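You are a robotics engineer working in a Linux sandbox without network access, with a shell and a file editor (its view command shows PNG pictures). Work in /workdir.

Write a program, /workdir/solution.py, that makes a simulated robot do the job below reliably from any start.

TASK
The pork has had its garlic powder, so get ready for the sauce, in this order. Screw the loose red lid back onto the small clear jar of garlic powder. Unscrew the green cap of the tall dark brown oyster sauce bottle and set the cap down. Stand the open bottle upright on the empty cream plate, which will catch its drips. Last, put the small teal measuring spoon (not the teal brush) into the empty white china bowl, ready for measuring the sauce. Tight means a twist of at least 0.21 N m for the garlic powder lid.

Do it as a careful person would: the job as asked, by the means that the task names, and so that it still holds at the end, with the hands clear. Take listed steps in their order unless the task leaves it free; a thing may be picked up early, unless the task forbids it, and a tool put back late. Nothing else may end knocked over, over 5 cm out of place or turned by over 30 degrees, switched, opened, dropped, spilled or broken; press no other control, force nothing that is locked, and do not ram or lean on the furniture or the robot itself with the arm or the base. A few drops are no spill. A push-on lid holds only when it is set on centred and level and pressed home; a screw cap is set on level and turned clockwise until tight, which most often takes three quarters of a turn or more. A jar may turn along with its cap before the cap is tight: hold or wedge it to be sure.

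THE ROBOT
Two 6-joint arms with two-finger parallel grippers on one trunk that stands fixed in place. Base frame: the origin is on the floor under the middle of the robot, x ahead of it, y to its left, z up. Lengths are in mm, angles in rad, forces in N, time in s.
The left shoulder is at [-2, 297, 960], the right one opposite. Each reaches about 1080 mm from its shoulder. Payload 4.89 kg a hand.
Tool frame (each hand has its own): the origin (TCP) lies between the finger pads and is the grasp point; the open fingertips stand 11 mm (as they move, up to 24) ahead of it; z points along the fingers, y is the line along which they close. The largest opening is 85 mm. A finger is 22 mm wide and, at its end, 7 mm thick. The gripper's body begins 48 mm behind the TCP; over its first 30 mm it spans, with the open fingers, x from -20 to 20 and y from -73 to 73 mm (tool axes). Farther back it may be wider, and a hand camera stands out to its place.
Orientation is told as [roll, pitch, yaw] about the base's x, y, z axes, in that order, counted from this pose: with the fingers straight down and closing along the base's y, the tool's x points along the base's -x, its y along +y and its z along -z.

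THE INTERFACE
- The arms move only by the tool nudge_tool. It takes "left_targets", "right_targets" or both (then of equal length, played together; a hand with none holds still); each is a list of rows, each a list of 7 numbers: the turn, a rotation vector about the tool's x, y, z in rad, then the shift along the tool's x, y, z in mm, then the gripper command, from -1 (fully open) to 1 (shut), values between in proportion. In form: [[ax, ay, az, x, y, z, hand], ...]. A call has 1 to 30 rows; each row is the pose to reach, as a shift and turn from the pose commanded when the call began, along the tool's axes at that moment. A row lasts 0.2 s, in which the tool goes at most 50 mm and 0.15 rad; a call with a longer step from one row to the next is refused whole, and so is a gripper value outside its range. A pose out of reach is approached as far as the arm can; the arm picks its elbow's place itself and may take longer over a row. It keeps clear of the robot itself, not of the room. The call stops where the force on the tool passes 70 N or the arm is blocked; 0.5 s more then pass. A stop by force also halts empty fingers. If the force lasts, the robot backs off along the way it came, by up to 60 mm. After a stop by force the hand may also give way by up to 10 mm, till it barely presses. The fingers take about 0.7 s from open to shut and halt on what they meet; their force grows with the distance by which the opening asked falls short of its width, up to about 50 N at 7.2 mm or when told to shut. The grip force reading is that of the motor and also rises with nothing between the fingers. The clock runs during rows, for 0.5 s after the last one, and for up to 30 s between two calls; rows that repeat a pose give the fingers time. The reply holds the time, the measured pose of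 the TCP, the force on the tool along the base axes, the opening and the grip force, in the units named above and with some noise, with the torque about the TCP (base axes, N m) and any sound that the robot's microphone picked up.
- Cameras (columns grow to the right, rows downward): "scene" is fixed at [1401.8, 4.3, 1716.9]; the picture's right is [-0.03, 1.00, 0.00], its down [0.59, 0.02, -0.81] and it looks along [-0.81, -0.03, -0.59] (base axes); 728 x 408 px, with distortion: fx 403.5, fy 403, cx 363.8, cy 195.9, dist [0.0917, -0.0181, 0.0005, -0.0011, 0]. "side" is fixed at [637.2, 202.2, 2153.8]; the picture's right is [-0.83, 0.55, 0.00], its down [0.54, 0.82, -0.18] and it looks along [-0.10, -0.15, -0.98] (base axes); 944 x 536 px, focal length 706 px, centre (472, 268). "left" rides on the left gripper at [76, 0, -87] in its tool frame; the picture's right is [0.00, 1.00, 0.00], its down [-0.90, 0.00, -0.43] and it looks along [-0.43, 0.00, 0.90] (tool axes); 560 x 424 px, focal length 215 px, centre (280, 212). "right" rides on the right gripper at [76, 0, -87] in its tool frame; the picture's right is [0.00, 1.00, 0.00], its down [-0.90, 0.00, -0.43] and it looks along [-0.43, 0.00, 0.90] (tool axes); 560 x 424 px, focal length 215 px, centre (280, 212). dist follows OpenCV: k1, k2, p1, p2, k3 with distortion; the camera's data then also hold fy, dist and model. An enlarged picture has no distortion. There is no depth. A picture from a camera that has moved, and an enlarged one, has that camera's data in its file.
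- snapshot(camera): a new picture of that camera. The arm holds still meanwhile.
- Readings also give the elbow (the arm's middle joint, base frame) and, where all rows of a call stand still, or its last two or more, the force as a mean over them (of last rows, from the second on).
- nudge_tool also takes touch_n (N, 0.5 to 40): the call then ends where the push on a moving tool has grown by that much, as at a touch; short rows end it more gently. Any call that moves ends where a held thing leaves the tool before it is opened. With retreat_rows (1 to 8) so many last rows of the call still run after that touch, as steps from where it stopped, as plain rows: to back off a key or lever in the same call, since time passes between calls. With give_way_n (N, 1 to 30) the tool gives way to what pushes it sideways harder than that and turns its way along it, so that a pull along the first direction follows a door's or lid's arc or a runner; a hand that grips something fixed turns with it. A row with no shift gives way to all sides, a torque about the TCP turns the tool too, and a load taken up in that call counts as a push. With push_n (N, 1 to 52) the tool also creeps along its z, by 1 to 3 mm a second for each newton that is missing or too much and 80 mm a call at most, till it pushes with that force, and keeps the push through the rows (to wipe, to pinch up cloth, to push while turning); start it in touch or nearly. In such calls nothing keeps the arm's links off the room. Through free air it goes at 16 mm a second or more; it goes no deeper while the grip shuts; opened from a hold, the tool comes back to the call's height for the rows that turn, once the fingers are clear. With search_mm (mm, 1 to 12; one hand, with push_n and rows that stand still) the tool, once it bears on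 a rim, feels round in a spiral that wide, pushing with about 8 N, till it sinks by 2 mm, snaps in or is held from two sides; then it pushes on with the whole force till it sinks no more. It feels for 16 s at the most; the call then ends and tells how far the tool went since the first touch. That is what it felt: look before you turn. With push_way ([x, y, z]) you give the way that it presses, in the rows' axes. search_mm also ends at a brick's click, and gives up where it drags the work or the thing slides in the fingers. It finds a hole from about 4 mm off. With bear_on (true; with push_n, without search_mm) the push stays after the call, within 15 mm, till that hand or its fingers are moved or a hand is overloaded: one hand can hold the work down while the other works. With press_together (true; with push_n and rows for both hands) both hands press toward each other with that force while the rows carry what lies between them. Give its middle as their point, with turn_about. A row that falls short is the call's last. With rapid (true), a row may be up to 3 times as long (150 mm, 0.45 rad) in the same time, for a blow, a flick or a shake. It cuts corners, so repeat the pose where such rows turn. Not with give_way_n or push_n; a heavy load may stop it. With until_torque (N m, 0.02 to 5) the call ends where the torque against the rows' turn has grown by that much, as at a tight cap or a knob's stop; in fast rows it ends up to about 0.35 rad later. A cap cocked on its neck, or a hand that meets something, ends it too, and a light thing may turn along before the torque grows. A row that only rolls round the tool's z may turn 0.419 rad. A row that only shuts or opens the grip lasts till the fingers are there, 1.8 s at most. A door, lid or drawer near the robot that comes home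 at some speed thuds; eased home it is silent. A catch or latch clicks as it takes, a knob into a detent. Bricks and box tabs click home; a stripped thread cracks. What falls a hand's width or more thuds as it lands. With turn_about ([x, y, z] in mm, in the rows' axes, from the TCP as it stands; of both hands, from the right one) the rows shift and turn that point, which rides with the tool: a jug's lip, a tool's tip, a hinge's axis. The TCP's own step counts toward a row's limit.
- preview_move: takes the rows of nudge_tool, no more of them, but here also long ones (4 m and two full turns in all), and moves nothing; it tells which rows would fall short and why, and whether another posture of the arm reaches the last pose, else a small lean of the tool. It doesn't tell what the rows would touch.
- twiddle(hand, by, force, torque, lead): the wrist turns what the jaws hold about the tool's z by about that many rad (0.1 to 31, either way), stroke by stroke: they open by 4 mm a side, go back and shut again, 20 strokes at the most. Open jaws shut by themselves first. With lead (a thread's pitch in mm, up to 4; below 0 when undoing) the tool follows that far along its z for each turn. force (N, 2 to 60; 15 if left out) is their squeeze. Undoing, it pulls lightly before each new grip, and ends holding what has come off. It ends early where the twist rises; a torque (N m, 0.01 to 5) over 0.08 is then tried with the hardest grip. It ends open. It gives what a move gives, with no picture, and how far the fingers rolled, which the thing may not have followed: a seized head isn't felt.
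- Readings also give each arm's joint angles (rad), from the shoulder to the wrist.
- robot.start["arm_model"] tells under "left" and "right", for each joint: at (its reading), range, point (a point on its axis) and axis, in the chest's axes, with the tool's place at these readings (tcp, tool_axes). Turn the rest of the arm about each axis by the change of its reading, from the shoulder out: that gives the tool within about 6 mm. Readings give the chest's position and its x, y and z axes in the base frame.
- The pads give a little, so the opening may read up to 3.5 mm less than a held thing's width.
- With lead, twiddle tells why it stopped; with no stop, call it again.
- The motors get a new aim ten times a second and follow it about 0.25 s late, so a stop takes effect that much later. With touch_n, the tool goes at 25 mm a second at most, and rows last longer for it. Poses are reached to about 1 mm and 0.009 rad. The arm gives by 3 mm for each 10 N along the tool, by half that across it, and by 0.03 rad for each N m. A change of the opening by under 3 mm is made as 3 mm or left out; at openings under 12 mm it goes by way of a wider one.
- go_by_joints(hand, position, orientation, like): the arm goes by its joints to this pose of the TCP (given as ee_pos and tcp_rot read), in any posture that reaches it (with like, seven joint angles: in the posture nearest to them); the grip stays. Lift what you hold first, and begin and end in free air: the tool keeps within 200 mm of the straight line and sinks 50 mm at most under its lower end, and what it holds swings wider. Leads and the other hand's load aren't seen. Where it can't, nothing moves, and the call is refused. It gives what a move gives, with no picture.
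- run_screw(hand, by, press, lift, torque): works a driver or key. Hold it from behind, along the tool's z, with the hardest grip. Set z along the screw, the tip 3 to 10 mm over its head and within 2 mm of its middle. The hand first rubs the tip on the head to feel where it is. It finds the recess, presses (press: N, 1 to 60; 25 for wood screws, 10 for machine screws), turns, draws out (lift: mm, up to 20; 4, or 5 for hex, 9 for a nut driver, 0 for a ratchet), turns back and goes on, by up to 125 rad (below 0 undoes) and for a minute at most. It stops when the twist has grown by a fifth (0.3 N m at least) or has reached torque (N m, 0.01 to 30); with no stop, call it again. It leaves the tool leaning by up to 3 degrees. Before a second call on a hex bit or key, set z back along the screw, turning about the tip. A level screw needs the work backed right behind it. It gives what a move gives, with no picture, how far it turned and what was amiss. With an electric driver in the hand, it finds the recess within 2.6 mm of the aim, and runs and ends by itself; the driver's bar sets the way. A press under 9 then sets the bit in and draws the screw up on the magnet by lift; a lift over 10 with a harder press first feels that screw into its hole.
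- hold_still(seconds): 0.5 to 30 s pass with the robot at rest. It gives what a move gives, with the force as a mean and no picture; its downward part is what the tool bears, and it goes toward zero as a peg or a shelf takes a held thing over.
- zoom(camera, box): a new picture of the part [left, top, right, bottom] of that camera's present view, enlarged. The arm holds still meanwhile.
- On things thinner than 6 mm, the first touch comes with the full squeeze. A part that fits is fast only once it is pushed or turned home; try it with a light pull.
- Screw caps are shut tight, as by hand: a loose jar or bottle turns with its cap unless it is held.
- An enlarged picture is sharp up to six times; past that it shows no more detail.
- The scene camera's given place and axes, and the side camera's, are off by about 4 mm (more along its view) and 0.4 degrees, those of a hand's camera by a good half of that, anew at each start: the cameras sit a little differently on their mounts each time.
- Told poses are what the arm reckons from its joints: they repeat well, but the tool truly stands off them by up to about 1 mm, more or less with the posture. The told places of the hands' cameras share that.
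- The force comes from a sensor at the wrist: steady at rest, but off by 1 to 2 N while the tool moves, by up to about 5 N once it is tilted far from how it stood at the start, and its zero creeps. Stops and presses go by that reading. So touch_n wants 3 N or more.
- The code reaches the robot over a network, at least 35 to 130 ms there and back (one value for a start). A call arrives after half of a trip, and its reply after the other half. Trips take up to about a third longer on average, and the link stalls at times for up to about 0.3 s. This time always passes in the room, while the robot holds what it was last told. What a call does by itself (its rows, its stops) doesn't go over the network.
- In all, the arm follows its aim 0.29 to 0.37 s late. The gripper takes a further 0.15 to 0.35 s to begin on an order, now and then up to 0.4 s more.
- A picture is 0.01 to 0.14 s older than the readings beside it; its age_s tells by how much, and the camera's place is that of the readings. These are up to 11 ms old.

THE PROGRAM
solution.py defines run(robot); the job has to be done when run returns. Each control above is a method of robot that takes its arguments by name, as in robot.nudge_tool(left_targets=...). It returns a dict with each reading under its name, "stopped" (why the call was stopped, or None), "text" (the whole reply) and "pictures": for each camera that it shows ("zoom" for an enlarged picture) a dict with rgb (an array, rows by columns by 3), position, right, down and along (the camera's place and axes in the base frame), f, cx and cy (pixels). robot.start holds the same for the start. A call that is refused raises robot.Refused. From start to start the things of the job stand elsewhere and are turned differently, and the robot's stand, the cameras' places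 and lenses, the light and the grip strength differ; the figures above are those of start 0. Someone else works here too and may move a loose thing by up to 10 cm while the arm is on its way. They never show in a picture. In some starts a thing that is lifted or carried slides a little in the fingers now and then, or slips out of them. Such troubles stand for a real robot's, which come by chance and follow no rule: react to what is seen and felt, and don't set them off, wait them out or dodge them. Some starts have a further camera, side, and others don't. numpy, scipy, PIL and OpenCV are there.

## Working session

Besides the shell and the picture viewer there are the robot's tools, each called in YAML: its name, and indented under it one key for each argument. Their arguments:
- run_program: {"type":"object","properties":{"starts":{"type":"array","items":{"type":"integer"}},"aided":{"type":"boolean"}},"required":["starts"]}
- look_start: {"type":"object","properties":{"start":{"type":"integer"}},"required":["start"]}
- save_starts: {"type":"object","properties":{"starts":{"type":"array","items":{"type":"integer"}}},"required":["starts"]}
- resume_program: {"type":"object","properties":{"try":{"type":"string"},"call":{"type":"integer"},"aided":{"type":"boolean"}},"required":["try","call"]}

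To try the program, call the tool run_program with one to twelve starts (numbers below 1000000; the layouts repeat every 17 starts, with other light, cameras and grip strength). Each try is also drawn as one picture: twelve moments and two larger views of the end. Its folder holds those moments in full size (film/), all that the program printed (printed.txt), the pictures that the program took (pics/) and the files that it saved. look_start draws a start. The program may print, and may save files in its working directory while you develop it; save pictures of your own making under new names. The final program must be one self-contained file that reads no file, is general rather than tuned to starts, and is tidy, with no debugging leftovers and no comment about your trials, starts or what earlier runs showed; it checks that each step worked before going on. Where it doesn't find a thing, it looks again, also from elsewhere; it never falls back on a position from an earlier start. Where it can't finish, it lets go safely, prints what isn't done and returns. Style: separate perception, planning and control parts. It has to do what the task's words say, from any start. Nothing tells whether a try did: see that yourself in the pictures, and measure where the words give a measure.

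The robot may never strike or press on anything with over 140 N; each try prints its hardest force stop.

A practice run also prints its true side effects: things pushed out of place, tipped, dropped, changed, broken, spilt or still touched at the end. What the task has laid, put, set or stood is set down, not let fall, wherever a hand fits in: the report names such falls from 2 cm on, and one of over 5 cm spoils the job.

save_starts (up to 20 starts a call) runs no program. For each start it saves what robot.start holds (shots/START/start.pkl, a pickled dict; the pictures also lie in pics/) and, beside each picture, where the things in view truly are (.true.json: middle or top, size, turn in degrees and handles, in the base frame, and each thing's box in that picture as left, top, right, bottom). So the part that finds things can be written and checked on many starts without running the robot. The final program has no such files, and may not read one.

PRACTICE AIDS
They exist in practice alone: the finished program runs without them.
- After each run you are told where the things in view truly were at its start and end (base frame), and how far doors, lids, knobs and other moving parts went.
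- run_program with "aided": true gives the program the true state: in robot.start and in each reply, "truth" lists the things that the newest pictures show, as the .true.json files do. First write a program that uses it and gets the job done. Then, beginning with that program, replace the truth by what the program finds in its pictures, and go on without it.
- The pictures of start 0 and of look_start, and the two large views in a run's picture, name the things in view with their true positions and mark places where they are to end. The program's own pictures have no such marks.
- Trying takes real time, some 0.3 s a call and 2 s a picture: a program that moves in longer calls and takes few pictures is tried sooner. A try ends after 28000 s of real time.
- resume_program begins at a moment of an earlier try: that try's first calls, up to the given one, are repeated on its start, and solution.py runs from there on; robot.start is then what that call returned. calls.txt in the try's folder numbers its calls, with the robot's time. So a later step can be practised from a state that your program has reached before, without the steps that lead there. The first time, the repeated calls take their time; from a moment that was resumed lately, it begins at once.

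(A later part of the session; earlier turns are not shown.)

```bash
cd /workdir && cat dev/parts/c_plan.py; cat dev/trouble.py dev/hooks.py dev/dev_run.py
```

```text
# ======================================================================================
# Planning
# ======================================================================================

def disc_spheres(radius, height):
    ring = (radius - height / 2) * heading(np.arange(12) * np.pi / 6)
    return np.c_[ring, np.full(12, height / 2), np.full(12, height / 2 + 1)]


LID_SPHERES = disc_spheres(LID_RADIUS, LID_HEIGHT)
CAP_SPHERES = disc_spheres(CAP_RADIUS, CAP_HEIGHT)
BOTTLE_SPHERES = np.r_[disc_spheres(BOTTLE_RADIUS, 16.0), [(0, 0, z, BOTTLE_RADIUS + 1) for z in range(45, 270, 25)]]
SPOON_SPHERES = np.array([(SPOON_HEAD, 0, 10, 16)] + [(x, 0, 5, 8) for x in range(-30, 62, 10)], float)
SPOON_CONTACTS = np.array([(SPOON_HEAD - SPOON_HEAD_RADIUS, 0, 12), (SPOON_HEAD, 0, 0), (SPOON_END, 0, 1)], float)


def nestled(points):
    """The level shift and the height at which a long thing's points lie deepest in the white bowl."""
    shifts = np.outer(np.arange(-30, 31, 3.0), unit(points[-1, :2] - points[0, :2]))
    out = np.linalg.norm(points[:, :2] + shifts[:, None], axis=-1)
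    heights = np.max(np.interp(out, *BOWL_INSIDE) - points[:, 2], axis=1)
    return shifts[np.argmin(heights)], heights.min()


class ArmModel:
    """Where an arm's links lie for given tool poses, elbow up and wrist as at the start."""

    LINK_RADIUS = 44.0
    ROLL_LIMIT = 2.9

    def __init__(self, model, chest):
        points = np.array(model["point"], float) + chest
        normal, wrist_axis = np.array(model["axis"][1]), np.array(model["axis"][5])

        def span(a, b):
            return np.linalg.norm(np.cross(points[b] - points[a], normal))

        self.base = points[0]
        self.upper, self.fore = span(1, 3), span(3, 4)
        self.fore_offset = (points[4] - self.base) @ normal
        self.wrist_offset = (points[5] - self.base) @ normal
        self.wrist_length = abs((points[6] - points[5]) @ wrist_axis)
        self.tool_length = (np.array(model["tcp"]) + chest - points[5]) @ np.array(model["tool_axes"][2])

    def azimuth(self, wrist):
        out = wrist[..., :2] - self.base[:2]
        sine = self.wrist_offset / np.maximum(np.linalg.norm(out, axis=-1), 150.0)
        return np.arctan2(out[..., 1], out[..., 0]) - np.arcsin(sine)

    def links(self, poses, axes):
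        """Points along wrist and forearm for each pose, and whether the pose is within reach."""
        along = axes[:, :, 2]
        wrist3 = poses[:, :3] - self.tool_length * along
        azimuth = self.azimuth(wrist3)
        forward = np.c_[heading(azimuth), np.zeros(len(poses))]
        normal = np.c_[heading(azimuth + np.pi / 2), np.zeros(len(poses))]
        across = np.cross(along, normal)
        wrist2 = wrist3 - self.wrist_length * unit(across)
        wrist1 = wrist2 + (self.fore_offset - self.wrist_offset) * normal
        out, up = np.sum((wrist1 - self.base) * forward, axis=1), wrist1[:, 2] - self.base[2]
        span = np.hypot(out, up)
        cosine = (self.upper ** 2 + span ** 2 - self.fore ** 2) / (2 * self.upper * span)
        rise = (np.arctan2(up, out) + np.arccos(np.clip(cosine, -1, 1)))[:, None]
        elbow = (self.base + self.fore_offset * normal
                 + self.upper * (np.cos(rise) * forward + np.sin(rise) * (0.0, 0.0, 1.0)))
        points = [wrist3 + (wrist2 - wrist3) * share for share in np.arange(0.25, 1.3, 0.25)]
        points += [wrist2 + (wrist1 - wrist2) * share for share in np.arange(0.2, 1.3, 0.2)]
        points += [wrist1 + (elbow - wrist1) * share for share in np.arange(0.1, 0.8, 0.1)]
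        reachable = ((span < self.upper + self.fore - 9) & (span > 230) & (out > 60)
                     & (np.linalg.norm(across, axis=1) > 0.3)
                     & (np.abs(poses[:, 5] - azimuth) < self.ROLL_LIMIT))
        return np.stack(points, axis=1), reachable


class Planner:
    """Chooses poses and routes for one arm that keep it clear of the things on the counter."""

    UNREACHABLE = -1000.0
    ROOMY = 15.0

    def __init__(self, model, chest, places):
        self.arm = ArmModel(model, chest)
        self.places = places

    def room(self, centres, radii, ignore=()):
        """The distance of each sphere from the nearest known solid."""
        room = np.full(centres.shape[:-1], np.inf)
        height = centres[..., 2] - COUNTER
        for name, stack in SOLIDS.items():
            place = self.places.get(name)
            if place is None or name in ignore:
                continue
            out = np.hypot(centres[..., 0] - place[0], centres[..., 1] - place[1])
            for foot, top, outer, inner in stack:
                beside = np.maximum(out - outer, inner - out) if inner else out - outer
                beyond = np.maximum(foot - height, height - top)
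                outside = np.hypot(np.maximum(beside, 0), np.maximum(beyond, 0))
                room = np.minimum(room, outside + np.minimum(np.maximum(beside, beyond), 0))
        return room - radii

    def clearance(self, poses, opening, load=None, ignore=()):
        """The least room round hand, load and arm at each pose."""
        poses = np.atleast_2d(poses)
        axes = tool_axes(poses)
        spheres = hand_spheres(opening) if load is None else np.r_[hand_spheres(opening), load]
        centres = poses[:, None, :3] + np.einsum("nij,kj->nki", axes, spheres[:, :3])
        links, reachable = self.arm.links(poses, axes)
        room = np.minimum(self.room(centres, spheres[:, 3], ignore).min(axis=1),
                          self.room(links, self.arm.LINK_RADIUS).min(axis=1))
        room = np.minimum(room, links[:, :, 2].min(axis=1) - self.arm.LINK_RADIUS - COUNTER - 30)
        return np.where(reachable, room, self.UNREACHABLE)

    def path_clearance(self, waypoints, opening, load=None, ignore=()):
        legs = [poses_between(a, b, 12.0, 0.12) for a, b in zip(waypoints, waypoints[1:])]
        return float(self.clearance(np.concatenate(legs), opening, load, ignore).min())

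    def best(self, options, opening, load=None, ignore=(), enough=ROOMY):
        """Of (cost, waypoints) options the cheapest with enough room, else the roomiest."""
        roomiest = (self.UNREACHABLE, None)
        for _, waypoints in sorted(options, key=lambda option: option[0]):
            if self.clearance(np.array(waypoints[1:]), opening, load, ignore).min() <= roomiest[0]:
                continue
            room = self.path_clearance(waypoints, opening, load, ignore)
            if room >= enough:
                return waypoints
            if room > roomiest[0]:
                roomiest = (room, waypoints)
        return roomiest[1] if roomiest[0] > 0 else None

    def route(self, start, goal, opening, load=None, ignore=()):
        """Waypoints after start that lead to goal, as low and as short as there is room for."""
        ends = self.clearance([start, goal], opening, load, ignore)
        if ends[1] == self.UNREACHABLE:
            return None
        enough = min([self.ROOMY] + [room - 1.0 for room in ends if room > self.UNREACHABLE])
        options = [(0.0, [start, goal])]
        level = max(start[2], goal[2])
        detours = [np.zeros(2)] + [reach * heading(angle) for reach in (50, 110, 190)
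                                   for angle in np.arange(8) * np.pi / 4]
        for rise, detour, share in itertools.product((0, 40, 100, 180, 260), detours, (0.5, 0.0, 1.0)):
            first, last = raised(start, level + rise - start[2]), raised(goal, level + rise - goal[2])
            via = first + share * (last - first)
            via[:2] = (first[:2] + last[:2]) / 2 + detour
            cost = 1 + 2.5 * rise + np.linalg.norm(detour) + 60 * abs(share - 0.5)
            options += [(cost, [start, first, via, last, goal]), (cost + 15, [start, first, via, goal]),
                        (cost + 30, [start, raised(via, -abs(goal[2] - start[2]) / 2), goal])]
        waypoints = self.best(options, opening, load, ignore, enough)
        return None if waypoints is None else waypoints[1:]

    def yaws(self, xy):
        """Spins of a downward tool that the wrist allows over a place."""
        middle = float(self.arm.azimuth(np.asarray(xy, float)))
        return middle + np.arange(-2.8, 2.81, 0.1)

    def descent(self, xy, top, bottom, opening, near_yaw):
        """The upper and lower pose of a straight way down over a place."""
        options = [(abs(yaw - near_yaw), [make_pose(xy, top, yaw), make_pose(xy, bottom, yaw)])
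                   for yaw in self.yaws(xy)]
        return self.best(options, opening, enough=25.0)

    def put_down(self, places, hold, opening, load):
        """The way down that sets a load on the counter at the first of some places with room."""
        options = [(rank + abs(yaw - self.arm.azimuth(xy)), [hold.level(xy, COUNTER + rise, yaw) for rise in (25, 0)])
                   for rank, xy in enumerate(places) for yaw in self.yaws(xy)[::4]]
        return self.best(options, opening, load)

    def viewpoint(self, xy, stations, opening, near_yaw, load=None):
        """A downward pose by a place; stations are (height, way to the place on the camera's side)."""
        options = []
        for rank, (z, ahead) in enumerate(stations):
            for yaw in self.yaws(xy)[::2]:
                pose = make_pose(xy + ahead * heading(yaw), z, yaw)
                options.append((abs(yaw - near_yaw) + 2.0 * rank, [pose, pose]))
        found = self.best(options, opening, load, enough=22.0)
        return None if found is None else found[0]

    def outlook(self, xy, z, back=0.0):
        """A pose that looks out over a place from the arm's side, leaning if it lies far off."""
        azimuth = float(self.arm.azimuth(np.asarray(xy, float)))
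        options = []
        for rise, lean, further in itertools.product((0, 60, 130), (0.25, 0.4, 0.6), (0, 50, 110)):
            pose = make_pose(xy - (back + further) * heading(azimuth), z + rise, azimuth,
                             lean_toward(heading(azimuth), lean))
            options.append((rise + 150 * lean + further, [pose, pose]))
        found = self.best(options, WIDE_OPEN, enough=25.0)
        return None if found is None else found[0]

    def half_turn(self, xy, heights, near_yaw):
        """Two poses over a place, half a turn apart, with room for the turn between them."""
        options = [(abs(yaw - near_yaw) + 3.0 * rank, [make_pose(xy, z, yaw + turn), make_pose(xy, z, yaw)])
                   for rank, z in enumerate(heights) for yaw in self.yaws(xy)[::2] for turn in (-2.9, 2.9)]
        options = [option for option in options if self.clearance(option[1][0], WIDE_OPEN)[0] > 0]
        return self.best(options, WIDE_OPEN, enough=20.0)

    def stroke(self, xy, z, opening, longest, ignore):
        """The widest range of spins (low, high) with room for the hand over a lid."""
        yaws = self.yaws(xy)
        room = self.clearance([make_pose(xy, z, yaw) for yaw in yaws], opening, ignore=ignore)
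        for margin, least in ((14.0, 1.2), (9.0, 0.7), (5.0, 0.4), (1.0, 0.2)):
            labels, count = ndimage.label(room >= margin)
            runs = [yaws[labels == label] for label in range(1, count + 1)]
            widest = max(runs, key=len, default=[0.0])
            if widest[-1] - widest[0] >= least:
                middle, half = (widest[0] + widest[-1]) / 2, min(longest, widest[-1] - widest[0]) / 2
                return middle - half, middle + half
        return None

    def side_grasp(self, xy, z, later):
        """The way in to a bottle from the side, camera below, in a grasp that also reaches a later place."""
        azimuth = float(self.arm.azimuth(xy))
        options = []
        for turn in np.arange(-0.8, 0.81, 0.1):
            grasp = make_pose(xy, z, azimuth + turn, lean_toward(heading(azimuth + turn), 1.13))
            if self.clearance(np.r_[later, z + 35, grasp[3:]], WIDE_OPEN, ignore=("bottle",))[0] > 0:
                options.append((abs(turn - 0.1), [drawn_back(grasp, 110), grasp]))
        return self.best(options, WIDE_OPEN, ignore=("bottle",), enough=20.0)

    def spoon_grasp(self, spoon, opening, near_yaw):
        """The way in to the spoon's handle in the plainest grasp with room, and by how much it turns the spoon."""
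        middle, direction = float(self.arm.azimuth(spoon[:2])), heading(spoon[5])
        flip, askew, along, pitch, roll = np.array(list(itertools.product(
            (np.pi, 0.0), np.linspace(-0.3, 0.3, 5), (-22.0, -15.0, -10.0, 0.0, 12.0, 24.0),
            np.linspace(-0.75, 0.75, 11), np.linspace(-0.48, 0.48, 13)))).T
        yaws = middle + wrapped(spoon[5] + flip + askew - middle)
        grasps = np.c_[spoon[:2] + np.outer(along, direction), np.full(len(yaws), COUNTER + 1),
                       np.outer(pitch, lean_toward(direction, 1.0)) + np.outer(roll, direction), yaws]
        ahead = tool_axes(grasps)[:, :, 2]
        grasps[:, :3] -= fingertip_reach(0) * ahead
        rooms = np.min([self.clearance(grasps - np.c_[way * ahead, 0 * ahead], opening)
                        for way in (0, 25, 50, 75)], axis=0)
        finger_edge = along - FINGER_WIDTH / 2 * (1 / np.cos(pitch) + np.tan(pitch))
        over_head = np.maximum(SPOON_HEAD + SPOON_HEAD_RADIUS - 2 - finger_edge, 0)
        costs = (1.5 * np.abs(askew) + 0.005 * np.abs(along + 12) + np.abs(pitch) + 0.03 * np.abs(yaws - near_yaw)
                 + np.abs(roll) * (2 + 0.12 * (along + 22)) + 0.12 * (over_head - np.minimum(rooms, 14.0))
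                 + 1.5 * (np.abs(pitch) > 0.7) + 1.5 * (np.abs(roll) > 0.35))
        best = np.argmin(np.where(rooms > 0, costs, np.inf))
        if rooms[best] <= 0:
            return None
        return drawn_back(grasps[best], 75), grasps[best], askew[best]

    def spoon_release(self, bowl, hold, opening, near_yaw):
        """The way down that brings the held spoon to lie as deep in the bowl as it can."""
        middle, lows, costs = float(self.arm.azimuth(bowl)), [], []
        for yaw, lean, swing in itertools.product(self.yaws(bowl)[::3], np.arange(0, 0.8, 0.12), (0.0, -0.7, 0.7)):
            tool = make_pose(bowl, COUNTER, yaw, lean_toward(heading(middle + swing), lean))
            spoon = hold.thing(tool)
            shift, height = nestled(placed(SPOON_CONTACTS, spoon) - spoon[:3])
            lows.append(shifted(tool, np.r_[bowl + shift, COUNTER + height] - spoon[:3]))
            costs.append(0.05 * height + lean + 0.1 * abs(yaw - near_yaw))
        lows = np.array(lows)
        rooms = np.min([self.clearance(raised(lows, rise), opening) for rise in (0, 30, 60, BOWL_RIM)], axis=0)
        best = np.argmin(np.array(costs) - 0.15 * np.minimum(rooms, 12.0))
        return (raised(lows[best], BOWL_RIM), lows[best]) if rooms[best] > 0 else None

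# ---- artificial troubles (dev only) ----
_run2=run
SCEN={n:'' for n in range(17)}; SCEN.update({4:'tilt 0.12',5:'tilt 0.07',3:'bottle 215 slip',6:'bottle 175 slip',7:'bottle 135 slip',9:'bottle 15 slip',10:'bottle 260 slip'})
def run(robot):
    import glob as _g
    T={x['name']:x for x in robot.start['truth']}
    best=None
    for n in range(17):
        U={}
        for f in _g.glob(f'/workdir/shots/{n}/pics/*.true.json'):
            for x in _json.load(open(f))['things']: U[x['name']]=x
        d=sum(np.linalg.norm(np.subtract(U[k]['centre'],T[k]['centre'])) for k in ('oyster sauce bottle','flowered plate','white bowl') if k in T and k in U)
        if best is None or d<best[0]: best=(d,n)
    sc=SCEN[best[1]].split(); print('scenario',sc,best); done=[]
    if sc and sc[0]=='move':
        name=sc[1]
        off={'lid':(0,70),'jar':(10,-75),'bottle':(-20,-45),'plate':(-50,20),'bowl':(-70,0),'spoon':(50,0)}[name]
        if 'small' in sc: off=(10,-22)
        off=np.array(off,float)
        if name=='spoon':
            f=SpoonPlacing.locate
            def g(s):
                r=f(s)
                if not done: done.append(1); r=r.copy(); r[:2]+=off; log('!! TROUBLE',sc)
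                return r
            SpoonPlacing.locate=g
        else:
            f=Bench.locate
            def g(s,nm,vp,calibrating=False):
                if nm==name and not done and (name=='bowl' or 'early' in sc):
                    done.append(1); s.places[nm]=s.places[nm]+off; log('!! TROUBLE',sc)
                r=f(s,nm,vp,calibrating)
                if nm==name and not done and not(nm=='lid' and calibrating):
                    done.append(1); r=r.copy(); r[:2]+=off; s.places[nm]=r[:2].copy(); log('!! TROUBLE',sc)
                return r
            Bench.locate=g
    if sc and sc[0]=='drop':
        spheres={'lid':LID_SPHERES,'cap':CAP_SPHERES,'spoon':SPOON_SPHERES}[sc[1]]
        f=Hand.travel
        def g(s,goal,step=40.0):
            if s.hold is not None and s.side=='right' and not done and len(s.load)==len(spheres) and s.load[0,3]==spheres[0,3]:
                done.append(1); poses=s.way_to(goal,step)
                k={'lid':len(poses)//2 if 'high' in sc else 1,'cap':len(poses)//2 if 'high' in sc else len(poses)-1,'spoon':len(poses)//3}[sc[1]]
                s.play(poses[:max(k,1)]); log('!! TROUBLE',sc,s.told)
                o=1-2*min(s.gap+8,85)/85
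                s.link.call('nudge_tool',right_targets=[[0,0,0,0,0,0,o]]*3)
                s.link.call('nudge_tool',right_targets=[[0,0,0,0,0,0,1]]*3)
            return f(s,goal,step)
        Hand.travel=g
    if sc and sc[0]=='bottle':
        f=Hand.go
        def g(s,goal,step=40.0,turn_step=0.14,**o):
            if s.side=='left' and s.hold is not None and step==18.0 and not done and distance(goal,s.plan.places['plate'])<float(sc[1]):
                done.append(1); poses=poses_between(s.told,goal,step,turn_step); rows=s.rows(poses); rows[0][6]=1-2*(s.gap+6)/85
                log('!! TROUBLE',sc,distance(s.told,s.plan.places['plate']),distance(goal,s.plan.places['plate']))
                s.link.call('nudge_tool',left_targets=rows+[rows[-1]]); s.told=goal.copy()
                if sc[2]=='slip': s.hold=s.load=None; raise Slip('artificial')
                return None
            return f(s,goal,step,turn_step,**o)
        Hand.go=g
    if sc and sc[0]=='early':
        JarClosing.LEAST_TURN=5.0; fu=JarClosing.unwind
        def gu(s): JarClosing.LEAST_TURN=3.7; log('!! TROUBLE unwind'); return fu(s)
        JarClosing.unwind=gu
    if sc and sc[0]=='tilt':
        fh=Sight.held_lid
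        def gh(s,hold):
            h=fh(s,done[0] if done else hold)
            if h is not None:
                done[:]=[copy.copy(h)]; h.axes=Rotation.from_rotvec([float(sc[1]),0,0]).as_matrix()@h.axes
            return h
        Sight.held_lid=gh
    _run2(robot)


# ---------------- development hooks (never in the final program) ----------------
import json as _json, pickle as _pickle, os as _os
_LOG=open('log.txt','w')
def log(*a): print(*a,file=_LOG,flush=True)
class Spy:
    def __init__(s, robot, verbose=True):
        s.r=robot; s.start=robot.start; s.Refused=robot.Refused; s.truth={}; s.n=0; s.verbose=verbose; s.tag=''; s.shots=[]; s.last=robot.start; s.src=''
        s._note(robot.start)
        s.keep('start',robot.start)
    def _note(s,rep):
        for x in rep.get('truth') or []:
            o=s.truth.get(x['name']); s.truth[x['name']]=x
            if o and 'centre' in o and not x['name'].startswith(('egg roll','carrot piece')) and (np.linalg.norm(np.subtract(o['centre'],x['centre']))>2.5 or abs((o.get('tilt') or 0)-(x.get('tilt') or 0))>1.5): log('     truth',x['name'],o['centre'],'->',x['centre'],{k:v for k,v in x.items() if k in('tilt','yaw')})
    def keep(s,tag,rep):
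        for c,p in rep['pictures'].items():
            q={k:v for k,v in p.items() if k!='rgb'}
            name=f'shot_{s.n:03d}_{c}.jpg'
            q.update(tag=tag,call=s.n,cam=c,src=getattr(s,'src',c) if c=='zoom' else c,truth=dict(s.truth),readings={k:v for k,v in getattr(s,'last',s.start).items() if k.startswith(('left_','right_'))},hash=int(p['rgb'].astype(np.int64).sum()))
            s.shots.append(q)
        _pickle.dump(s.shots,open('shots.pkl','wb'))
    def __getattr__(s,name):
        f=getattr(s.r,name)
        def g(**kw):
            rep=f(**kw); s.n+=1; s._note(rep)
            if 'left_ee_pos' in rep: s.last=rep
            if name in('snapshot','zoom'):
                s.src=kw['camera']; s.keep(s.tag,rep)
                if s.verbose: log(f'  [{s.n}] {name} {kw["camera"]} {s.tag}')
            elif s.verbose and 'left_ee_pos' in rep:
                h='left' if 'left_targets' in kw else 'right'
                o={k:v for k,v in kw.items() if not k.endswith('targets')}
                st=(rep['stopped'] or '').replace('the force on the tool changed by as much as was asked','touch').split('; the commanded')[0].replace('stopped in ','')
                extra=[l for l in rep['text'].split('\n') if not l.startswith(('left','right','chest','t:','stopped'))]
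                log(f'  [{s.n}] t{rep["t"]} {h[0]} n{len(kw.get(h+"_targets",[]))} p{rep[h+"_ee_pos"]} r{rep[h+"_tcp_rot"]} F{rep[h+"_ft_force"]} T{rep[h+"_ft_torque"]} g{rep[h+"_finger_gap"]}/{rep[h+"_grip_force"]}'.replace(', ',' '),o or '',st,extra or '')
            return rep
        return g
TN={'jar':'garlic powder jar','lid':'garlic powder lid','bottle':'oyster sauce bottle','cap':'oyster sauce cap','plate':'flowered plate','bowl':'white bowl','spoon':'teal measuring spoon','pork bowl':'frosted glass bowl','brush':'teal pastry brush'}

_run=run
def run(robot):
    import traceback
    spy=Spy(robot); G=globals()
    def tr(name):
        t=spy.truth.get(TN.get(name,'')); return None if t is None else np.array(t['centre'])
    def wrap(cls,meth,show):
        f=getattr(cls,meth) if cls else G[meth]
        def g(*a,**k):
            spy.tag=meth+' '+' '.join(x for x in a if isinstance(x,str))
            r=f(*a,**k)
            try: log('##',meth,str(show(a,r)).replace('array','').replace('np.float64',''))
            except Exception as e: log('## show failed',meth,e)
            return r
        if cls: setattr(cls,meth,g)
        else: G[meth]=g
    np.set_printoptions(precision=2,suppress=True,linewidth=200)
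    last={}
    _fit=Fit.__init__
    def fit(s,*a,**k): _fit(s,*a,**k); last['sup']=round(float(s.support),2)
    Fit.__init__=fit
    wrap(Sight,'measure',lambda a,r:(a[1],r,'sup',last['sup'],'truth',tr(a[1]),'mount',a[0].mount[:3]))
    wrap(Sight,'held_lid',lambda a,r:r and (r.foot,r.axes[:,2]*57.3,'sup',last['sup'],'lid',r.thing(a[0].link.pose('right'))[:3],tr('lid')))
    wrap(Sight,'watch',lambda a,r:{k:v.round().tolist() for k,v in a[0].places.items() if v is not None})
    wrap(Bench,'survey',lambda a,r:{k:(v-tr(k)[:2]).round().tolist() if tr(k) is not None else v for k,v in a[0].places.items()})
    wrap(Bench,'search',lambda a,r:(a[1],a[0].places[a[1]],tr(a[1])))
    wrap(Bench,'set_down',lambda a,r:r)
    wrap(JarClosing,'contact_side',lambda a,r:r)
    wrap(JarClosing,'turn',lambda a,r:(r,round(np.degrees(a[0].turned))))
    wrap(JarClosing,'wring',lambda a,r:(r,round(np.degrees(a[0].turned))))
    wrap(SpoonPlacing,'locate',lambda a,r:(r,tr('spoon'),a[0].bench.places.get('brush')))
    wrap(Planner,'spoon_grasp',lambda a,r:(r[1],r[2],a[0].path_clearance(r[:2],26)))
    wrap(Planner,'spoon_release',lambda a,r:(r[1],a[0].path_clearance(r,26)))
    wrap(None,'find_band',lambda a,r:(r,tr('bottle')))
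    wrap(None,'teal_area',lambda a,r:r)
    _init=Setback.__init__
    def init(s,*a): print(f'!! [{spy.n}]',*a); log('!! SETBACK',*a); _init(s,*a)
    Setback.__init__=init
    try: _run(spy)
    except Exception: print(traceback.format_exc()); log(traceback.format_exc())
    print('calls',spy.n,'t',spy.last['t'])
```

```bash
cd /workdir && cat dev/parts/b_see.py
```

```text
# ======================================================================================
# Perception
# ======================================================================================

def redness(rgb):
    return 255 * (rgb[..., 0] - rgb[..., 1]) / (rgb[..., 0] + rgb[..., 1] + 20)


def ruddiness(rgb):
    """Like redness, but alike for a red thing's pale and deep parts."""
    return np.clip(rgb[..., 0] - rgb[..., 1] - np.maximum(rgb[..., 1] - rgb[..., 2], 0), 0, 32)


def greenness(rgb):
    return rgb[..., 1] - rgb[..., 0]


def whiteness(rgb):
    return rgb.min(axis=-1)


def tealness(rgb):
    cyan = np.minimum(rgb[..., 1], rgb[..., 2])
    return np.clip(((cyan - rgb[..., 0]) / np.minimum(cyan + rgb[..., 0] + 40, 300) - 0.06) / 0.12, 0, 1)


def meatiness(rgb):
    """Marks the pink pork, the purple onion and the green scallion."""
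    red, green, blue = np.moveaxis(rgb, -1, 0)
    pink = (red > 1.1 * green) & (red < 1.6 * green) & (blue > 0.93 * green) & (red > 130)
    return 1.0 * (pink | ((green > 1.1 * red) & (green > 1.4 * blue) & (green > 110)))


def gaudiness(rgb):
    return rgb.max(axis=-1) - rgb.min(axis=-1)


class Look:
    """How a thing shows: a colour that falls by some contrast at the outline of a stack of rings.

    rings are (height, radius), the plainest first; inside is the colour's range within the outline;
    bleed is how many pixels the colour spreads past it; usual is the share of it that mostly shows.
    """

    def __init__(self, colour, contrast, inside, rings, squareness=2.0, foot=COUNTER, bleed=0.0, usual=0.9):
        self.colour, self.contrast, self.inside = colour, contrast, inside
        self.foot, self.bleed, self.usual = foot, bleed, usual
        self.top, self.radius = rings[0]
        self.round = squareness == 2.0
        around = heading(np.arange(96) * np.pi / 48)
        around /= np.sum(np.abs(around) ** squareness, axis=1, keepdims=True) ** (1 / squareness)
        self.points = np.concatenate([np.c_[radius * around, np.full(96, z)] for z, radius in rings])


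LID_RINGS = [(16, 30.8), (14.8, 32.1), (0, 32.1)]
CAP_RINGS = [(14, 19.9), (13.2, 20.4), (0.3, 20.4)]
LOOSE_LID = Look(redness, 35, (80, 256), LID_RINGS, bleed=1.1)
HELD_LID = Look(ruddiness, 11, (19, 256), LID_RINGS, bleed=2.8)
SHUT_JAR = Look(redness, 35, (50, 256), LID_RINGS, foot=LID_HOME, bleed=1.1)
OPEN_JAR = Look(whiteness, 40, (50, 256), [(83.4, 33.0), (112, 26.0), (3, 33.0)], squareness=3.17)
LOOSE_CAP = Look(greenness, 15, (12, 75), CAP_RINGS, usual=0.7)
SHUT_BOTTLE = Look(greenness, 15, (12, 75), CAP_RINGS, foot=CAP_FOOT)
PLATE = Look(whiteness, 45, (110, 256), [(20, 100.3), (0, 60.0)])
BOWL = Look(whiteness, 35, (90, 256), [(87, 81.8), (60, 75.3), (30, 68.2), (0, 42.0)], usual=0.7)


class View:
    """A picture with its camera; mount is a shift and small turn that corrects the camera's place."""

    def __init__(self, picture, mount=None):
        self.mount = np.zeros(6) if mount is None else mount
        self.rgb = np.asarray(picture["rgb"], np.float32)[..., :3]
        self.position = np.array(picture["position"], float)
        self.axes = np.stack([picture[name] for name in ("right", "down", "along")], axis=1).astype(float)
        self.focal = np.array([picture["f"], picture.get("fy") or picture["f"]], float)
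        self.centre = np.array([picture["cx"], picture["cy"]], float) - 0.5
        self.lens = np.zeros(5) if picture.get("dist") is None else np.array(picture["dist"], float)
        self.hidden = np.zeros(self.rgb.shape[:2], np.uint8)
        self.tints = {}

    def project(self, points, mount=None):
        mount = self.mount if mount is None else mount
        local = (np.asarray(points, float) - self.position) @ self.axes - mount[:3]
        local = local - np.cross(mount[3:], local)
        flat = local[..., :2] / np.maximum(local[..., 2:], 1.0)
        if self.lens.any():
            x, y = flat[..., 0], flat[..., 1]
            r2 = np.minimum(x * x + y * y, 3.0)
            k1, k2, p1, p2, k3 = self.lens[:5]
            gain = 1 + r2 * (k1 + r2 * (k2 + r2 * k3))
            flat = np.stack([x * gain + 2 * p1 * x * y + p2 * (r2 + 2 * x * x),
                             y * gain + p1 * (r2 + 2 * y * y) + 2 * p2 * x * y], axis=-1)
        return flat * self.focal + self.centre

    def scale(self, point):
        """Pixels per mm at a point."""
        return self.focal[0] / max((point - self.position) @ self.axes[:, 2], 1.0)

    def sample(self, colour, pixels):
        """A colour's strength at a table of pixels; nan where the picture does not show them."""
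        if colour not in self.tints:
            self.tints[colour] = np.where(self.hidden, np.nan, colour(self.rgb)).astype(np.float32)
        pixels = np.clip(pixels, -9, 9999).astype(np.float32)
        return cv2.remap(self.tints[colour], pixels[..., 0], pixels[..., 1], cv2.INTER_LINEAR,
                         borderMode=cv2.BORDER_CONSTANT, borderValue=np.nan)

    def hide_fingers(self, pose, opening):
        """Leave out the part of a hand camera's picture that its own gripper covers."""
        spheres = hand_spheres(opening)
        spheres = spheres[(spheres[:, 2] > -75) & (spheres[:, 0] < 40)]
        centres = pose[:3] + spheres[:, :3] @ tool_axes(pose).T
        for pixel, centre, radius in zip(self.project(centres), centres, spheres[:, 3]):
            cv2.circle(self.hidden, tuple(int(value) for value in pixel), int(radius * self.scale(centre)), 1, -1)

    def from_above(self, colour, grid, z):
        """A colour's strength over a grid of places at one height."""
        return self.sample(colour, self.project(np.dstack([grid, np.full(grid.shape[:2], z)])))


class Trace:
    """The edges that one view shows near a thing's expected outline."""

    COUNT = 90

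    def __init__(self, view, look, pose, reach):
        self.view, self.scale = view, view.scale(placed(np.array([0.0, 0.0, look.top]), pose))
        self.points, self.normals = self.outline(look, pose)
        pixels = view.project(placed(self.points, pose))
        step = max(0.4, 0.12 * self.scale)
        half = int(max(reach * self.scale, 2.0) / step) + 6
        offsets = step * np.arange(-half, half + 1)
        lines = pixels[:, None] + offsets[None, :, None] * self.normals[:, None]
        along = 1.5 * step * self.normals[:, None, ::-1] * (1, -1)
        profile = np.mean([view.sample(look.colour, lines + side * along) for side in (-1, 0, 1)], axis=0)
        self.visible = np.isfinite(profile[:, half - 6:half + 7]).all(axis=1)
        fall = -ndimage.gaussian_filter1d(profile, 2.0, axis=1, order=1, truncate=2.5)
        fall = np.nan_to_num(fall)[:, 5:-5] * (1 - 0.4 * (offsets[5:-5] / offsets[-1]) ** 2)
        rows, peak = np.arange(self.COUNT), np.argmax(fall[:, 1:-1], axis=1) + 1
        before, top, after = (fall[rows, peak + side] for side in (-1, 0, 1))
        between = np.clip(0.5 * (before - after) / np.minimum(before - 2 * top + after, -1e-6), -1, 1)
        self.edges = pixels + (offsets[peak + 5] + step * between - look.bleed)[:, None] * self.normals
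        self.found = self.visible & (np.nan_to_num(profile[rows, peak] - profile[rows, peak + 10]) > look.contrast)

    def outline(self, look, pose):
        """Evenly spaced points of the thing that lie on its outline, with outward directions."""
        pixels = self.view.project(placed(look.points, pose))
        hull = cv2.convexHull(pixels.astype(np.float32), returnPoints=False)[:, 0]
        hull = np.r_[hull, hull[0]]
        sides = np.diff(pixels[hull], axis=0)
        ends = np.r_[0.0, np.cumsum(np.linalg.norm(sides, axis=1) + 1e-9)]
        marks = (np.arange(self.COUNT) + 0.5) * ends[-1] / self.COUNT
        points = np.stack([np.interp(marks, ends, look.points[hull, axis]) for axis in range(3)], axis=1)
        return points, unit(sides[np.searchsorted(ends, marks) - 1, ::-1] * (1, -1))

    def misfit(self, pose, mount=None):
        """How far each found edge lies off the outline, in units of what is to be expected."""
        pixels = self.view.project(placed(self.points[self.found], pose), mount)
        off = np.sum((self.edges[self.found] - pixels) * self.normals[self.found], axis=1)
        return off / (0.35 + 0.15 * self.scale)


def softened(misfit):
    """Residuals whose squares grow only slowly, so that stray edges count little."""
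    return np.sign(misfit) * np.sqrt(np.log1p(misfit ** 2))


class Fit:
    """A thing's pose as fitted to its outline in one view."""

    def __init__(self, view, look, guess, reach, freedom=None):
        if freedom is None:
            freedom = np.array([100.0, 100.0, 0.0, 0.0, 0.0, 0.0 if look.round else 3.0])
        self.pose, free = guess.copy(), freedom > 0
        for share in (1.0, 0.6, 0.3, 0.15):
            self.trace = Trace(view, look, self.pose, max(reach * share, 1.2))
            if self.trace.found.sum() < 12:
                break
            slack = max(1.0, 0.25 * reach * share * self.trace.scale / (0.35 + 0.15 * self.trace.scale))
            self.pose[free] = optimize.least_squares(
                self.residuals, self.pose[free], args=(guess, freedom, slack if share > 0.2 else 1.0),
                x_scale=np.array([1, 1, 1, 0.03, 0.03, 0.1])[free], ftol=1e-4, max_nfev=15).x
        agreeing = np.sum(np.abs(self.trace.misfit(self.pose)) < 2.5)
        self.support = agreeing / Trace.COUNT / look.usual
        face = placed(look.points[:96:4] * np.array([0.45, 0.65, 0.85])[:, None, None] ** (1, 1, 0), self.pose)
        colours = view.sample(look.colour, view.project(face))
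        low, high = look.inside
        if np.sum((colours > low) & (colours < high)) < 0.3 * np.isfinite(colours).sum():
            self.support = 0.0

    def residuals(self, values, guess, freedom, slack):
        pose, free = self.pose.copy(), freedom > 0
        pose[free] = values
        return np.r_[softened(self.trace.misfit(pose) / slack), (values - guess[free]) / freedom[free]]


def place_grid(low, high, step):
    return np.stack(np.meshgrid(np.arange(low[0], high[0], step), np.arange(low[1], high[1], step),
                                indexing="ij"), axis=-1)


def peaks(scores, grid, spacing, count):
    """The places of a map's highest separate peaks."""
    cells = np.argwhere((scores == ndimage.maximum_filter(scores, spacing)) & (scores > 0))
    cells = cells[np.argsort(-scores[tuple(cells.T)])[:count]]
    return [grid[tuple(cell)] for cell in cells]


def ring_scores(view, look, grid):
    """For each place, how much of a ring of the thing's size shows its colour's fall."""
    step = distance(grid[0, 0], grid[0, 1])
    colour = view.from_above(look.colour, grid, look.foot + look.top)
    fitting = (colour > look.inside[0]) & (colour < look.inside[1])
    scores = np.zeros(colour.shape)
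    for direction in heading(np.arange(20) * np.pi / 10):
        inner, outer = (tuple(np.round(-direction * (look.radius + gap) / step).astype(int)) for gap in (-7, 9))
        fall = np.roll(colour, inner, (0, 1)) - np.roll(colour, outer, (0, 1))
        scores += np.roll(fitting, inner, (0, 1)) * np.clip(np.nan_to_num(fall) / look.contrast, 0, 1.0) / 20
    return ndimage.gaussian_filter(scores, 1.0)


def fit_anew(view, look, xy, reach):
    """The best fit near a place, for a thing whose turn is not known."""
    yaws = [0.0] if look.round else [0.0, np.pi / 6, np.pi / 3]
    return max((Fit(view, look, make_pose(xy, look.foot, yaw), reach) for yaw in yaws), key=lambda fit: fit.support)


def best_place(look, views, grid, allowed, count):
    """Of the likeliest allowed places, the one where the views best show a thing; None if none does."""
    scores = sum(ring_scores(view, look, grid) ** 2 for view in views) * allowed
    best, place = 0.6, None
    for xy in peaks(scores, grid, 9, count):
        fits = [fit for fit in (fit_anew(view, look, xy, 12.0) for view in views)
                if fit.support > 0.3 and distance(fit.pose, xy) < 18]
        support = sum(fit.support ** 2 for fit in fits)
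        if support > best and max(fit.support for fit in fits) > 0.55:
            weights = [(fit.support * fit.trace.scale) ** 2 for fit in fits]
            best, place = support, np.average([fit.pose[:2] for fit in fits], axis=0, weights=weights)
    return place


def spoon_probes():
    """Groups of points, each with whether it lies on the spoon; x runs from head to handle's end."""
    along = np.linspace(-28, 60, 12)
    half_width, height = np.interp(along, [-34, 65], [4.5, 7.0]), np.interp(along, [-34, 65], [12.0, 3.0])
    rim = heading(np.arange(12) * np.pi / 6)

    def head(margin, directions):
        return np.c_[(SPOON_HEAD_RADIUS + margin) * directions + (SPOON_HEAD, 0), np.full(len(directions), 12.0)]

    def handle(margin):
        return np.concatenate([np.c_[along, side * (half_width + margin), height] for side in (-1, 1)])

    return [(head(-4.0, rim), True), (handle(-3.5), True), (head(6.0, rim[rim[:, 0] < 0.6]), False),
            (handle(6.0), False), (np.array([(72.0, 0.0, 3.0), (80.0, 0.0, 3.0)]), False)]


def spoon_match(view, poses):
    """For each pose, how well the view shows a teal spoon lying there, from 0 to 1."""
    match, axes = np.ones(len(poses)), tool_axes(poses) @ FINGERS_DOWN
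    for probes, on_spoon in spoon_probes():
        points = poses[:, None, :3] + np.einsum("nij,kj->nki", axes, probes)
        teal = view.sample(tealness, view.project(points))
        teal = np.nan_to_num(teal, nan=0.4 if on_spoon else 0.1).mean(axis=1)
        match *= teal if on_spoon else (1 - teal) ** 2
    return match


def fit_spoon(view, guess, reach):
    """The spoon's best pose near a guess, as (match, pose)."""
    steps = np.array([(x, y, 0, 0, 0, turn / 45) for x, y, turn in itertools.product(range(-3, 4), repeat=3)])
    pose = guess
    for share in (0.33, 0.16, 0.08):
        poses = pose + steps * max(reach * share, 1.0)
        match = spoon_match(view, poses)
        weights = np.exp((match - match.max()) / 0.03)
        pose = weights @ poses / weights.sum()
    return float(match.max()), pose


def find_spoon(views):
    """The pose in which the views best show the spoon lying on the counter; None if they do not."""
    head = Look(tealness, 0.5, (0.3, 2.0), [(12.0, SPOON_HEAD_RADIUS)])
    grid = place_grid(*WORK_AREA, 4.0)
    yaws, found = np.arange(72) * np.pi / 36, []
    for xy in peaks(sum(ring_scores(view, head, grid) ** 2 for view in views), grid, 9, 8):
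        poses = np.array([make_pose(xy - SPOON_HEAD * heading(yaw), COUNTER, yaw) for yaw in yaws])
        guess = poses[np.argmax(sum(spoon_match(view, poses) for view in views))]
        fits = [(*fit_spoon(view, guess, 12.0), view.scale(guess[:3])) for view in views]
        _, pose, _ = max(fits, key=lambda fit: fit[0] ** 2 * fit[2])
        found.append((sum(match ** 2 for match, _, _ in fits), pose))
    support, pose = max(found, key=lambda candidate: candidate[0], default=(0.0, None))
    return pose if support > 0.15 else None


def find_pork_bowl(views):
    """The big bowl's place: roughly from the heap in it, then from its faint rim."""
    step = 6.0
    grid = place_grid(np.subtract(WORK_AREA[0], 170), WORK_AREA[1], step)
    out = np.linalg.norm(place_grid((-156, -156), (157, 157), step), axis=-1)
    heap, around = out < 118, (out > 130) & (out < 156)
    kernel = (heap / heap.sum() - 0.5 * around / around.sum()).astype(np.float32)
    scores = 0.0
    for view in views:
        meat = np.nan_to_num(view.from_above(meatiness, grid, COUNTER + 105))
        meat = cv2.morphologyEx(meat, cv2.MORPH_CLOSE, np.ones((5, 5)))
        scores += np.maximum(cv2.filter2D(meat, -1, kernel), 0) ** 2
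    if scores.max() < 0.15:
        return None
    xy = peaks(scores, grid, 9, 1)[0]
    rim = Look(whiteness, 12, (-1, 256), [(PORK_BOWL_HEIGHT, PORK_BOWL_RADIUS)], usual=1.0)
    fits = [Fit(view, rim, make_pose(xy, COUNTER), 20.0) for view in views]
    weights = [1e-3] + [(fit.support > 0.4) * (fit.support * fit.trace.scale) ** 2 for fit in fits]
    return np.average([xy] + [fit.pose[:2] for fit in fits], axis=0, weights=weights)


def find_brush(views, spoon):
    """Where the views agree that something teal stands up from the counter."""
    grid = place_grid(np.subtract(WORK_AREA[0], 60), WORK_AREA[1], 3.0)
    scores = 0.0
    for height in (70, 90, 110):
        votes = 0.0
        for view in views:
            teal = view.from_above(tealness, grid, COUNTER + height)
            near = ndimage.maximum_filter(np.nan_to_num(teal), 5) > 0.9
            votes += 1.0 * near - 0.6 * (np.isfinite(teal) & ~near)
        scores += ndimage.maximum_filter(np.maximum(votes - 1.0, 0), 9)
    scores *= (scores > 0.7) & (np.linalg.norm(grid - spoon[:2], axis=-1) > 100)
    return next(iter(peaks(ndimage.gaussian_filter(scores, 2.0), grid, 25, 1)), None)


def find_band(views, near, foot, reach=130.0):
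    """An upright bottle's place, by the green band round its neck; None if it does not show."""
    grid = place_grid(near - reach, near + reach, 2.0)
    scores = 0.0
    for view in views:
        facing = np.arctan2(*np.moveaxis(view.position[:2] - grid, -1, 0)[::-1])

        def green(rise, radius, turns):
            level = np.full(facing.shape, foot + BAND_LEVEL + rise)
            points = [np.dstack([grid + radius * heading(facing + turn), level]) for turn in turns]
            return np.mean([np.abs(view.sample(greenness, view.project(row)) - 55) < 43 for row in points], axis=0)

        turns = np.linspace(-1.1, 1.1, 7)
        scores += (green(0, BAND_RADIUS, turns) * (1 - green(-22, 29, turns)) * (1 - green(24, 21, turns[2:5]))
                   * (1 - green(0, BAND_RADIUS + 9, (-1.6, 1.6)))) ** 2
    scores = ndimage.gaussian_filter(scores, 1.5)
    return peaks(scores, grid, 9, 1)[0] if scores.max() > 0.3 else None


def teal_area(view, xy, z, inner, outer):
    """How many square mm of teal show in a level ring round a place."""
    grid = place_grid(xy - outer, xy + outer, 2.0)
    out = np.linalg.norm(grid - xy, axis=-1)
    return 4.0 * np.sum((view.from_above(tealness, grid, z) > 0.7) & (out >= inner) & (out <= outer))


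def is_bare(view, xy, radius):
    """Whether a view shows nothing coloured on the counter round a place."""
    colours = view.from_above(gaudiness, place_grid(xy - radius, xy + radius, 3.0), COUNTER)
    return np.mean(colours < 75) > 0.97


def calibrate(series, mount):
    """The camera mount that makes each series of fits of one thing agree, and the things' poses."""
    spread = np.array([3.0, 3.0, 3.0, 0.004, 0.004, 0.004])

    def poses(values):
        changes = values[6:].reshape(-1, 3)
        return [fits[-1].pose + (x, y, 0, 0, 0, 0.02 * turn) for fits, (x, y, turn) in zip(series, changes)]

    def residuals(values, slack):
        misfits = [0.35 * softened(fit.trace.misfit(pose, values[:6] * spread) / slack)
                   for fits, pose in zip(series, poses(values)) for fit in fits]
        return np.concatenate([values[:6], 0.02 * values[6:], *misfits])

    values = np.r_[mount / spread, np.zeros(3 * len(series))]
    for slack in (15.0, 2.0):
        values = optimize.least_squares(residuals, values, args=(slack,)).x
    return values[:6] * spread, poses(values)


class Sight:
    """Takes pictures and keeps the things' places up to date."""

    SURE = 0.6

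    def __init__(self, link):
        self.link, self.places = link, {}
        self.looks = {"lid": LOOSE_LID, "bottle": SHUT_BOTTLE, "plate": PLATE, "bowl": BOWL, "jar": OPEN_JAR}
        self.mount, self.series = np.zeros(6), []
        pictures = link.readings["pictures"]
        self.fixed = [camera for camera in ("scene", "side") if camera in pictures]
        self.overviews = [self.view(camera, pictures[camera]) for camera in ("left", "right") if camera in pictures]
        self.first_view, self.first_pose = self.take("right"), link.pose("right")

    def view(self, camera, picture):
        view = View(picture, self.mount if camera == "right" else None)
        if camera in ("left", "right"):
            view.hide_fingers(self.link.pose(camera), self.link.gap(camera))
        return view

    def take(self, camera):
        return self.view(camera, self.link.call("snapshot", camera=camera)["pictures"][camera])

    def take_all(self):
        return [self.take(camera) for camera in ["right"] + self.fixed]

    def close_up(self, point, radius):
        """An enlarged view of the right camera round a point, or its whole view."""
        pose, lens = self.link.pose("right"), copy.copy(self.first_view)
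        turn = tool_axes(pose) @ tool_axes(self.first_pose).T
        lens.position, lens.axes = pose[:3] + turn @ (lens.position - self.first_pose[:3]), turn @ lens.axes
        size = np.array(lens.hidden.shape[::-1], float)
        half = max(radius * lens.scale(point), size[1] / 12) * size / size[1]
        if half[1] > 0.4 * size[1]:
            return self.take("right")
        middle = np.clip(lens.project(point), half, size - half)
        box = [int(value) for value in np.r_[middle - half, middle + half]]
        return self.view("right", self.link.call("zoom", camera="right", box=box)["pictures"]["zoom"])

    def vacant(self, name, grid):
        """For each place, whether the other things leave room for a thing there."""
        radii = {other: look.radius for other, look in self.looks.items() if other != name}
        radii["pork bowl"] = PORK_BOWL_FOOT
        return np.all([np.linalg.norm(grid - self.places[other], axis=-1) > self.looks[name].radius + radius - 30
                       for other, radius in radii.items() if self.places.get(other) is not None], axis=0)

    def find(self, name, views, near=None):
        """Note where the views show a thing, if they do, anywhere or near a place."""
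        look = self.looks[name]
        low, high = np.array(WORK_AREA if near is None else (near - 130, near + 130))
        grid = place_grid(low - look.radius - 12, high + look.radius + 12, 4.0)
        allowed = np.all((grid >= low) & (grid <= high), axis=-1) & self.vacant(name, grid)
        place = best_place(look, views, grid, allowed, 10 if near is None else 4)
        if place is not None and (near is None or distance(place, near) > 12):
            self.places[name] = place
        return place is not None

    def watch(self):
        """Take new pictures and follow whatever has been moved."""
        views = self.take_all()
        for name in self.looks:
            self.find(name, views, self.places.get(name))
        return views

    def calibrated(self):
        return any(len(fits) > 2 for _, fits in self.series)

    def measure(self, name, calibrating=False, sure=SURE):
        """A thing's pose from an enlarged view of its known place; None if it is not there."""
        look, xy = self.looks[name], self.places[name]
        view = self.close_up(np.r_[xy, look.foot + look.top], look.radius + 24)
        rough = fit_anew(view, look, xy, 14.0)
        fit = Fit(view, look, rough.pose, 4.0, np.array([99, 99, 6, 0, 0, 0 if look.round else 1.0]))
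        if fit.support < sure or fit.pose[2] < look.foot - 14:
            return None
        if abs(fit.pose[2] - look.foot) < 9:
            fit.pose[2] = look.foot
            fit.pose[:2] = optimize.least_squares(
                lambda xy: softened(fit.trace.misfit(np.r_[xy, fit.pose[2:]]) / 6), rough.pose[:2]).x
            if calibrating:
                self.learn(look, fit)
        self.places[name] = fit.pose[:2].copy()
        return fit.pose

    def learn(self, look, fit):
        """Refine the right camera's mount by one more fit, unless the thing has moved meanwhile."""
        earlier = [fits for known, fits in self.series[-1:] if known is look and distance(fits[-1].pose, fit.pose) < 16]
        if earlier:
            earlier[0].append(fit)
        else:
            self.series.append((look, [fit]))
        self.mount[:], poses = calibrate([fits for _, fits in self.series], self.mount)
        fit.pose = poses[-1]

    def held_lid(self, hold):
        """How the lid now lies in the right hand, given how it lay; None if it does not show."""
        tool = self.link.pose("right")
        expected = hold.thing(tool)
        view = self.close_up(raised(expected, LID_HEIGHT / 2)[:3], LID_RADIUS + 20)
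        loose = Fit(view, HELD_LID, expected, 10.0, np.array([20, 20, 6, 0.15, 0.15, 0]))
        if loose.support < 0.4:
            return None
        if abs(loose.pose[2] - expected[2]) > 2.5 or np.linalg.norm(loose.pose[3:5] - tool[3:5]) > 0.06:
            return Hold(tool, loose.pose)
        return Hold(tool, Fit(view, HELD_LID, make_pose(loose.pose, expected[2], 0.0, tool[3:5]), 3.0).pose)
```

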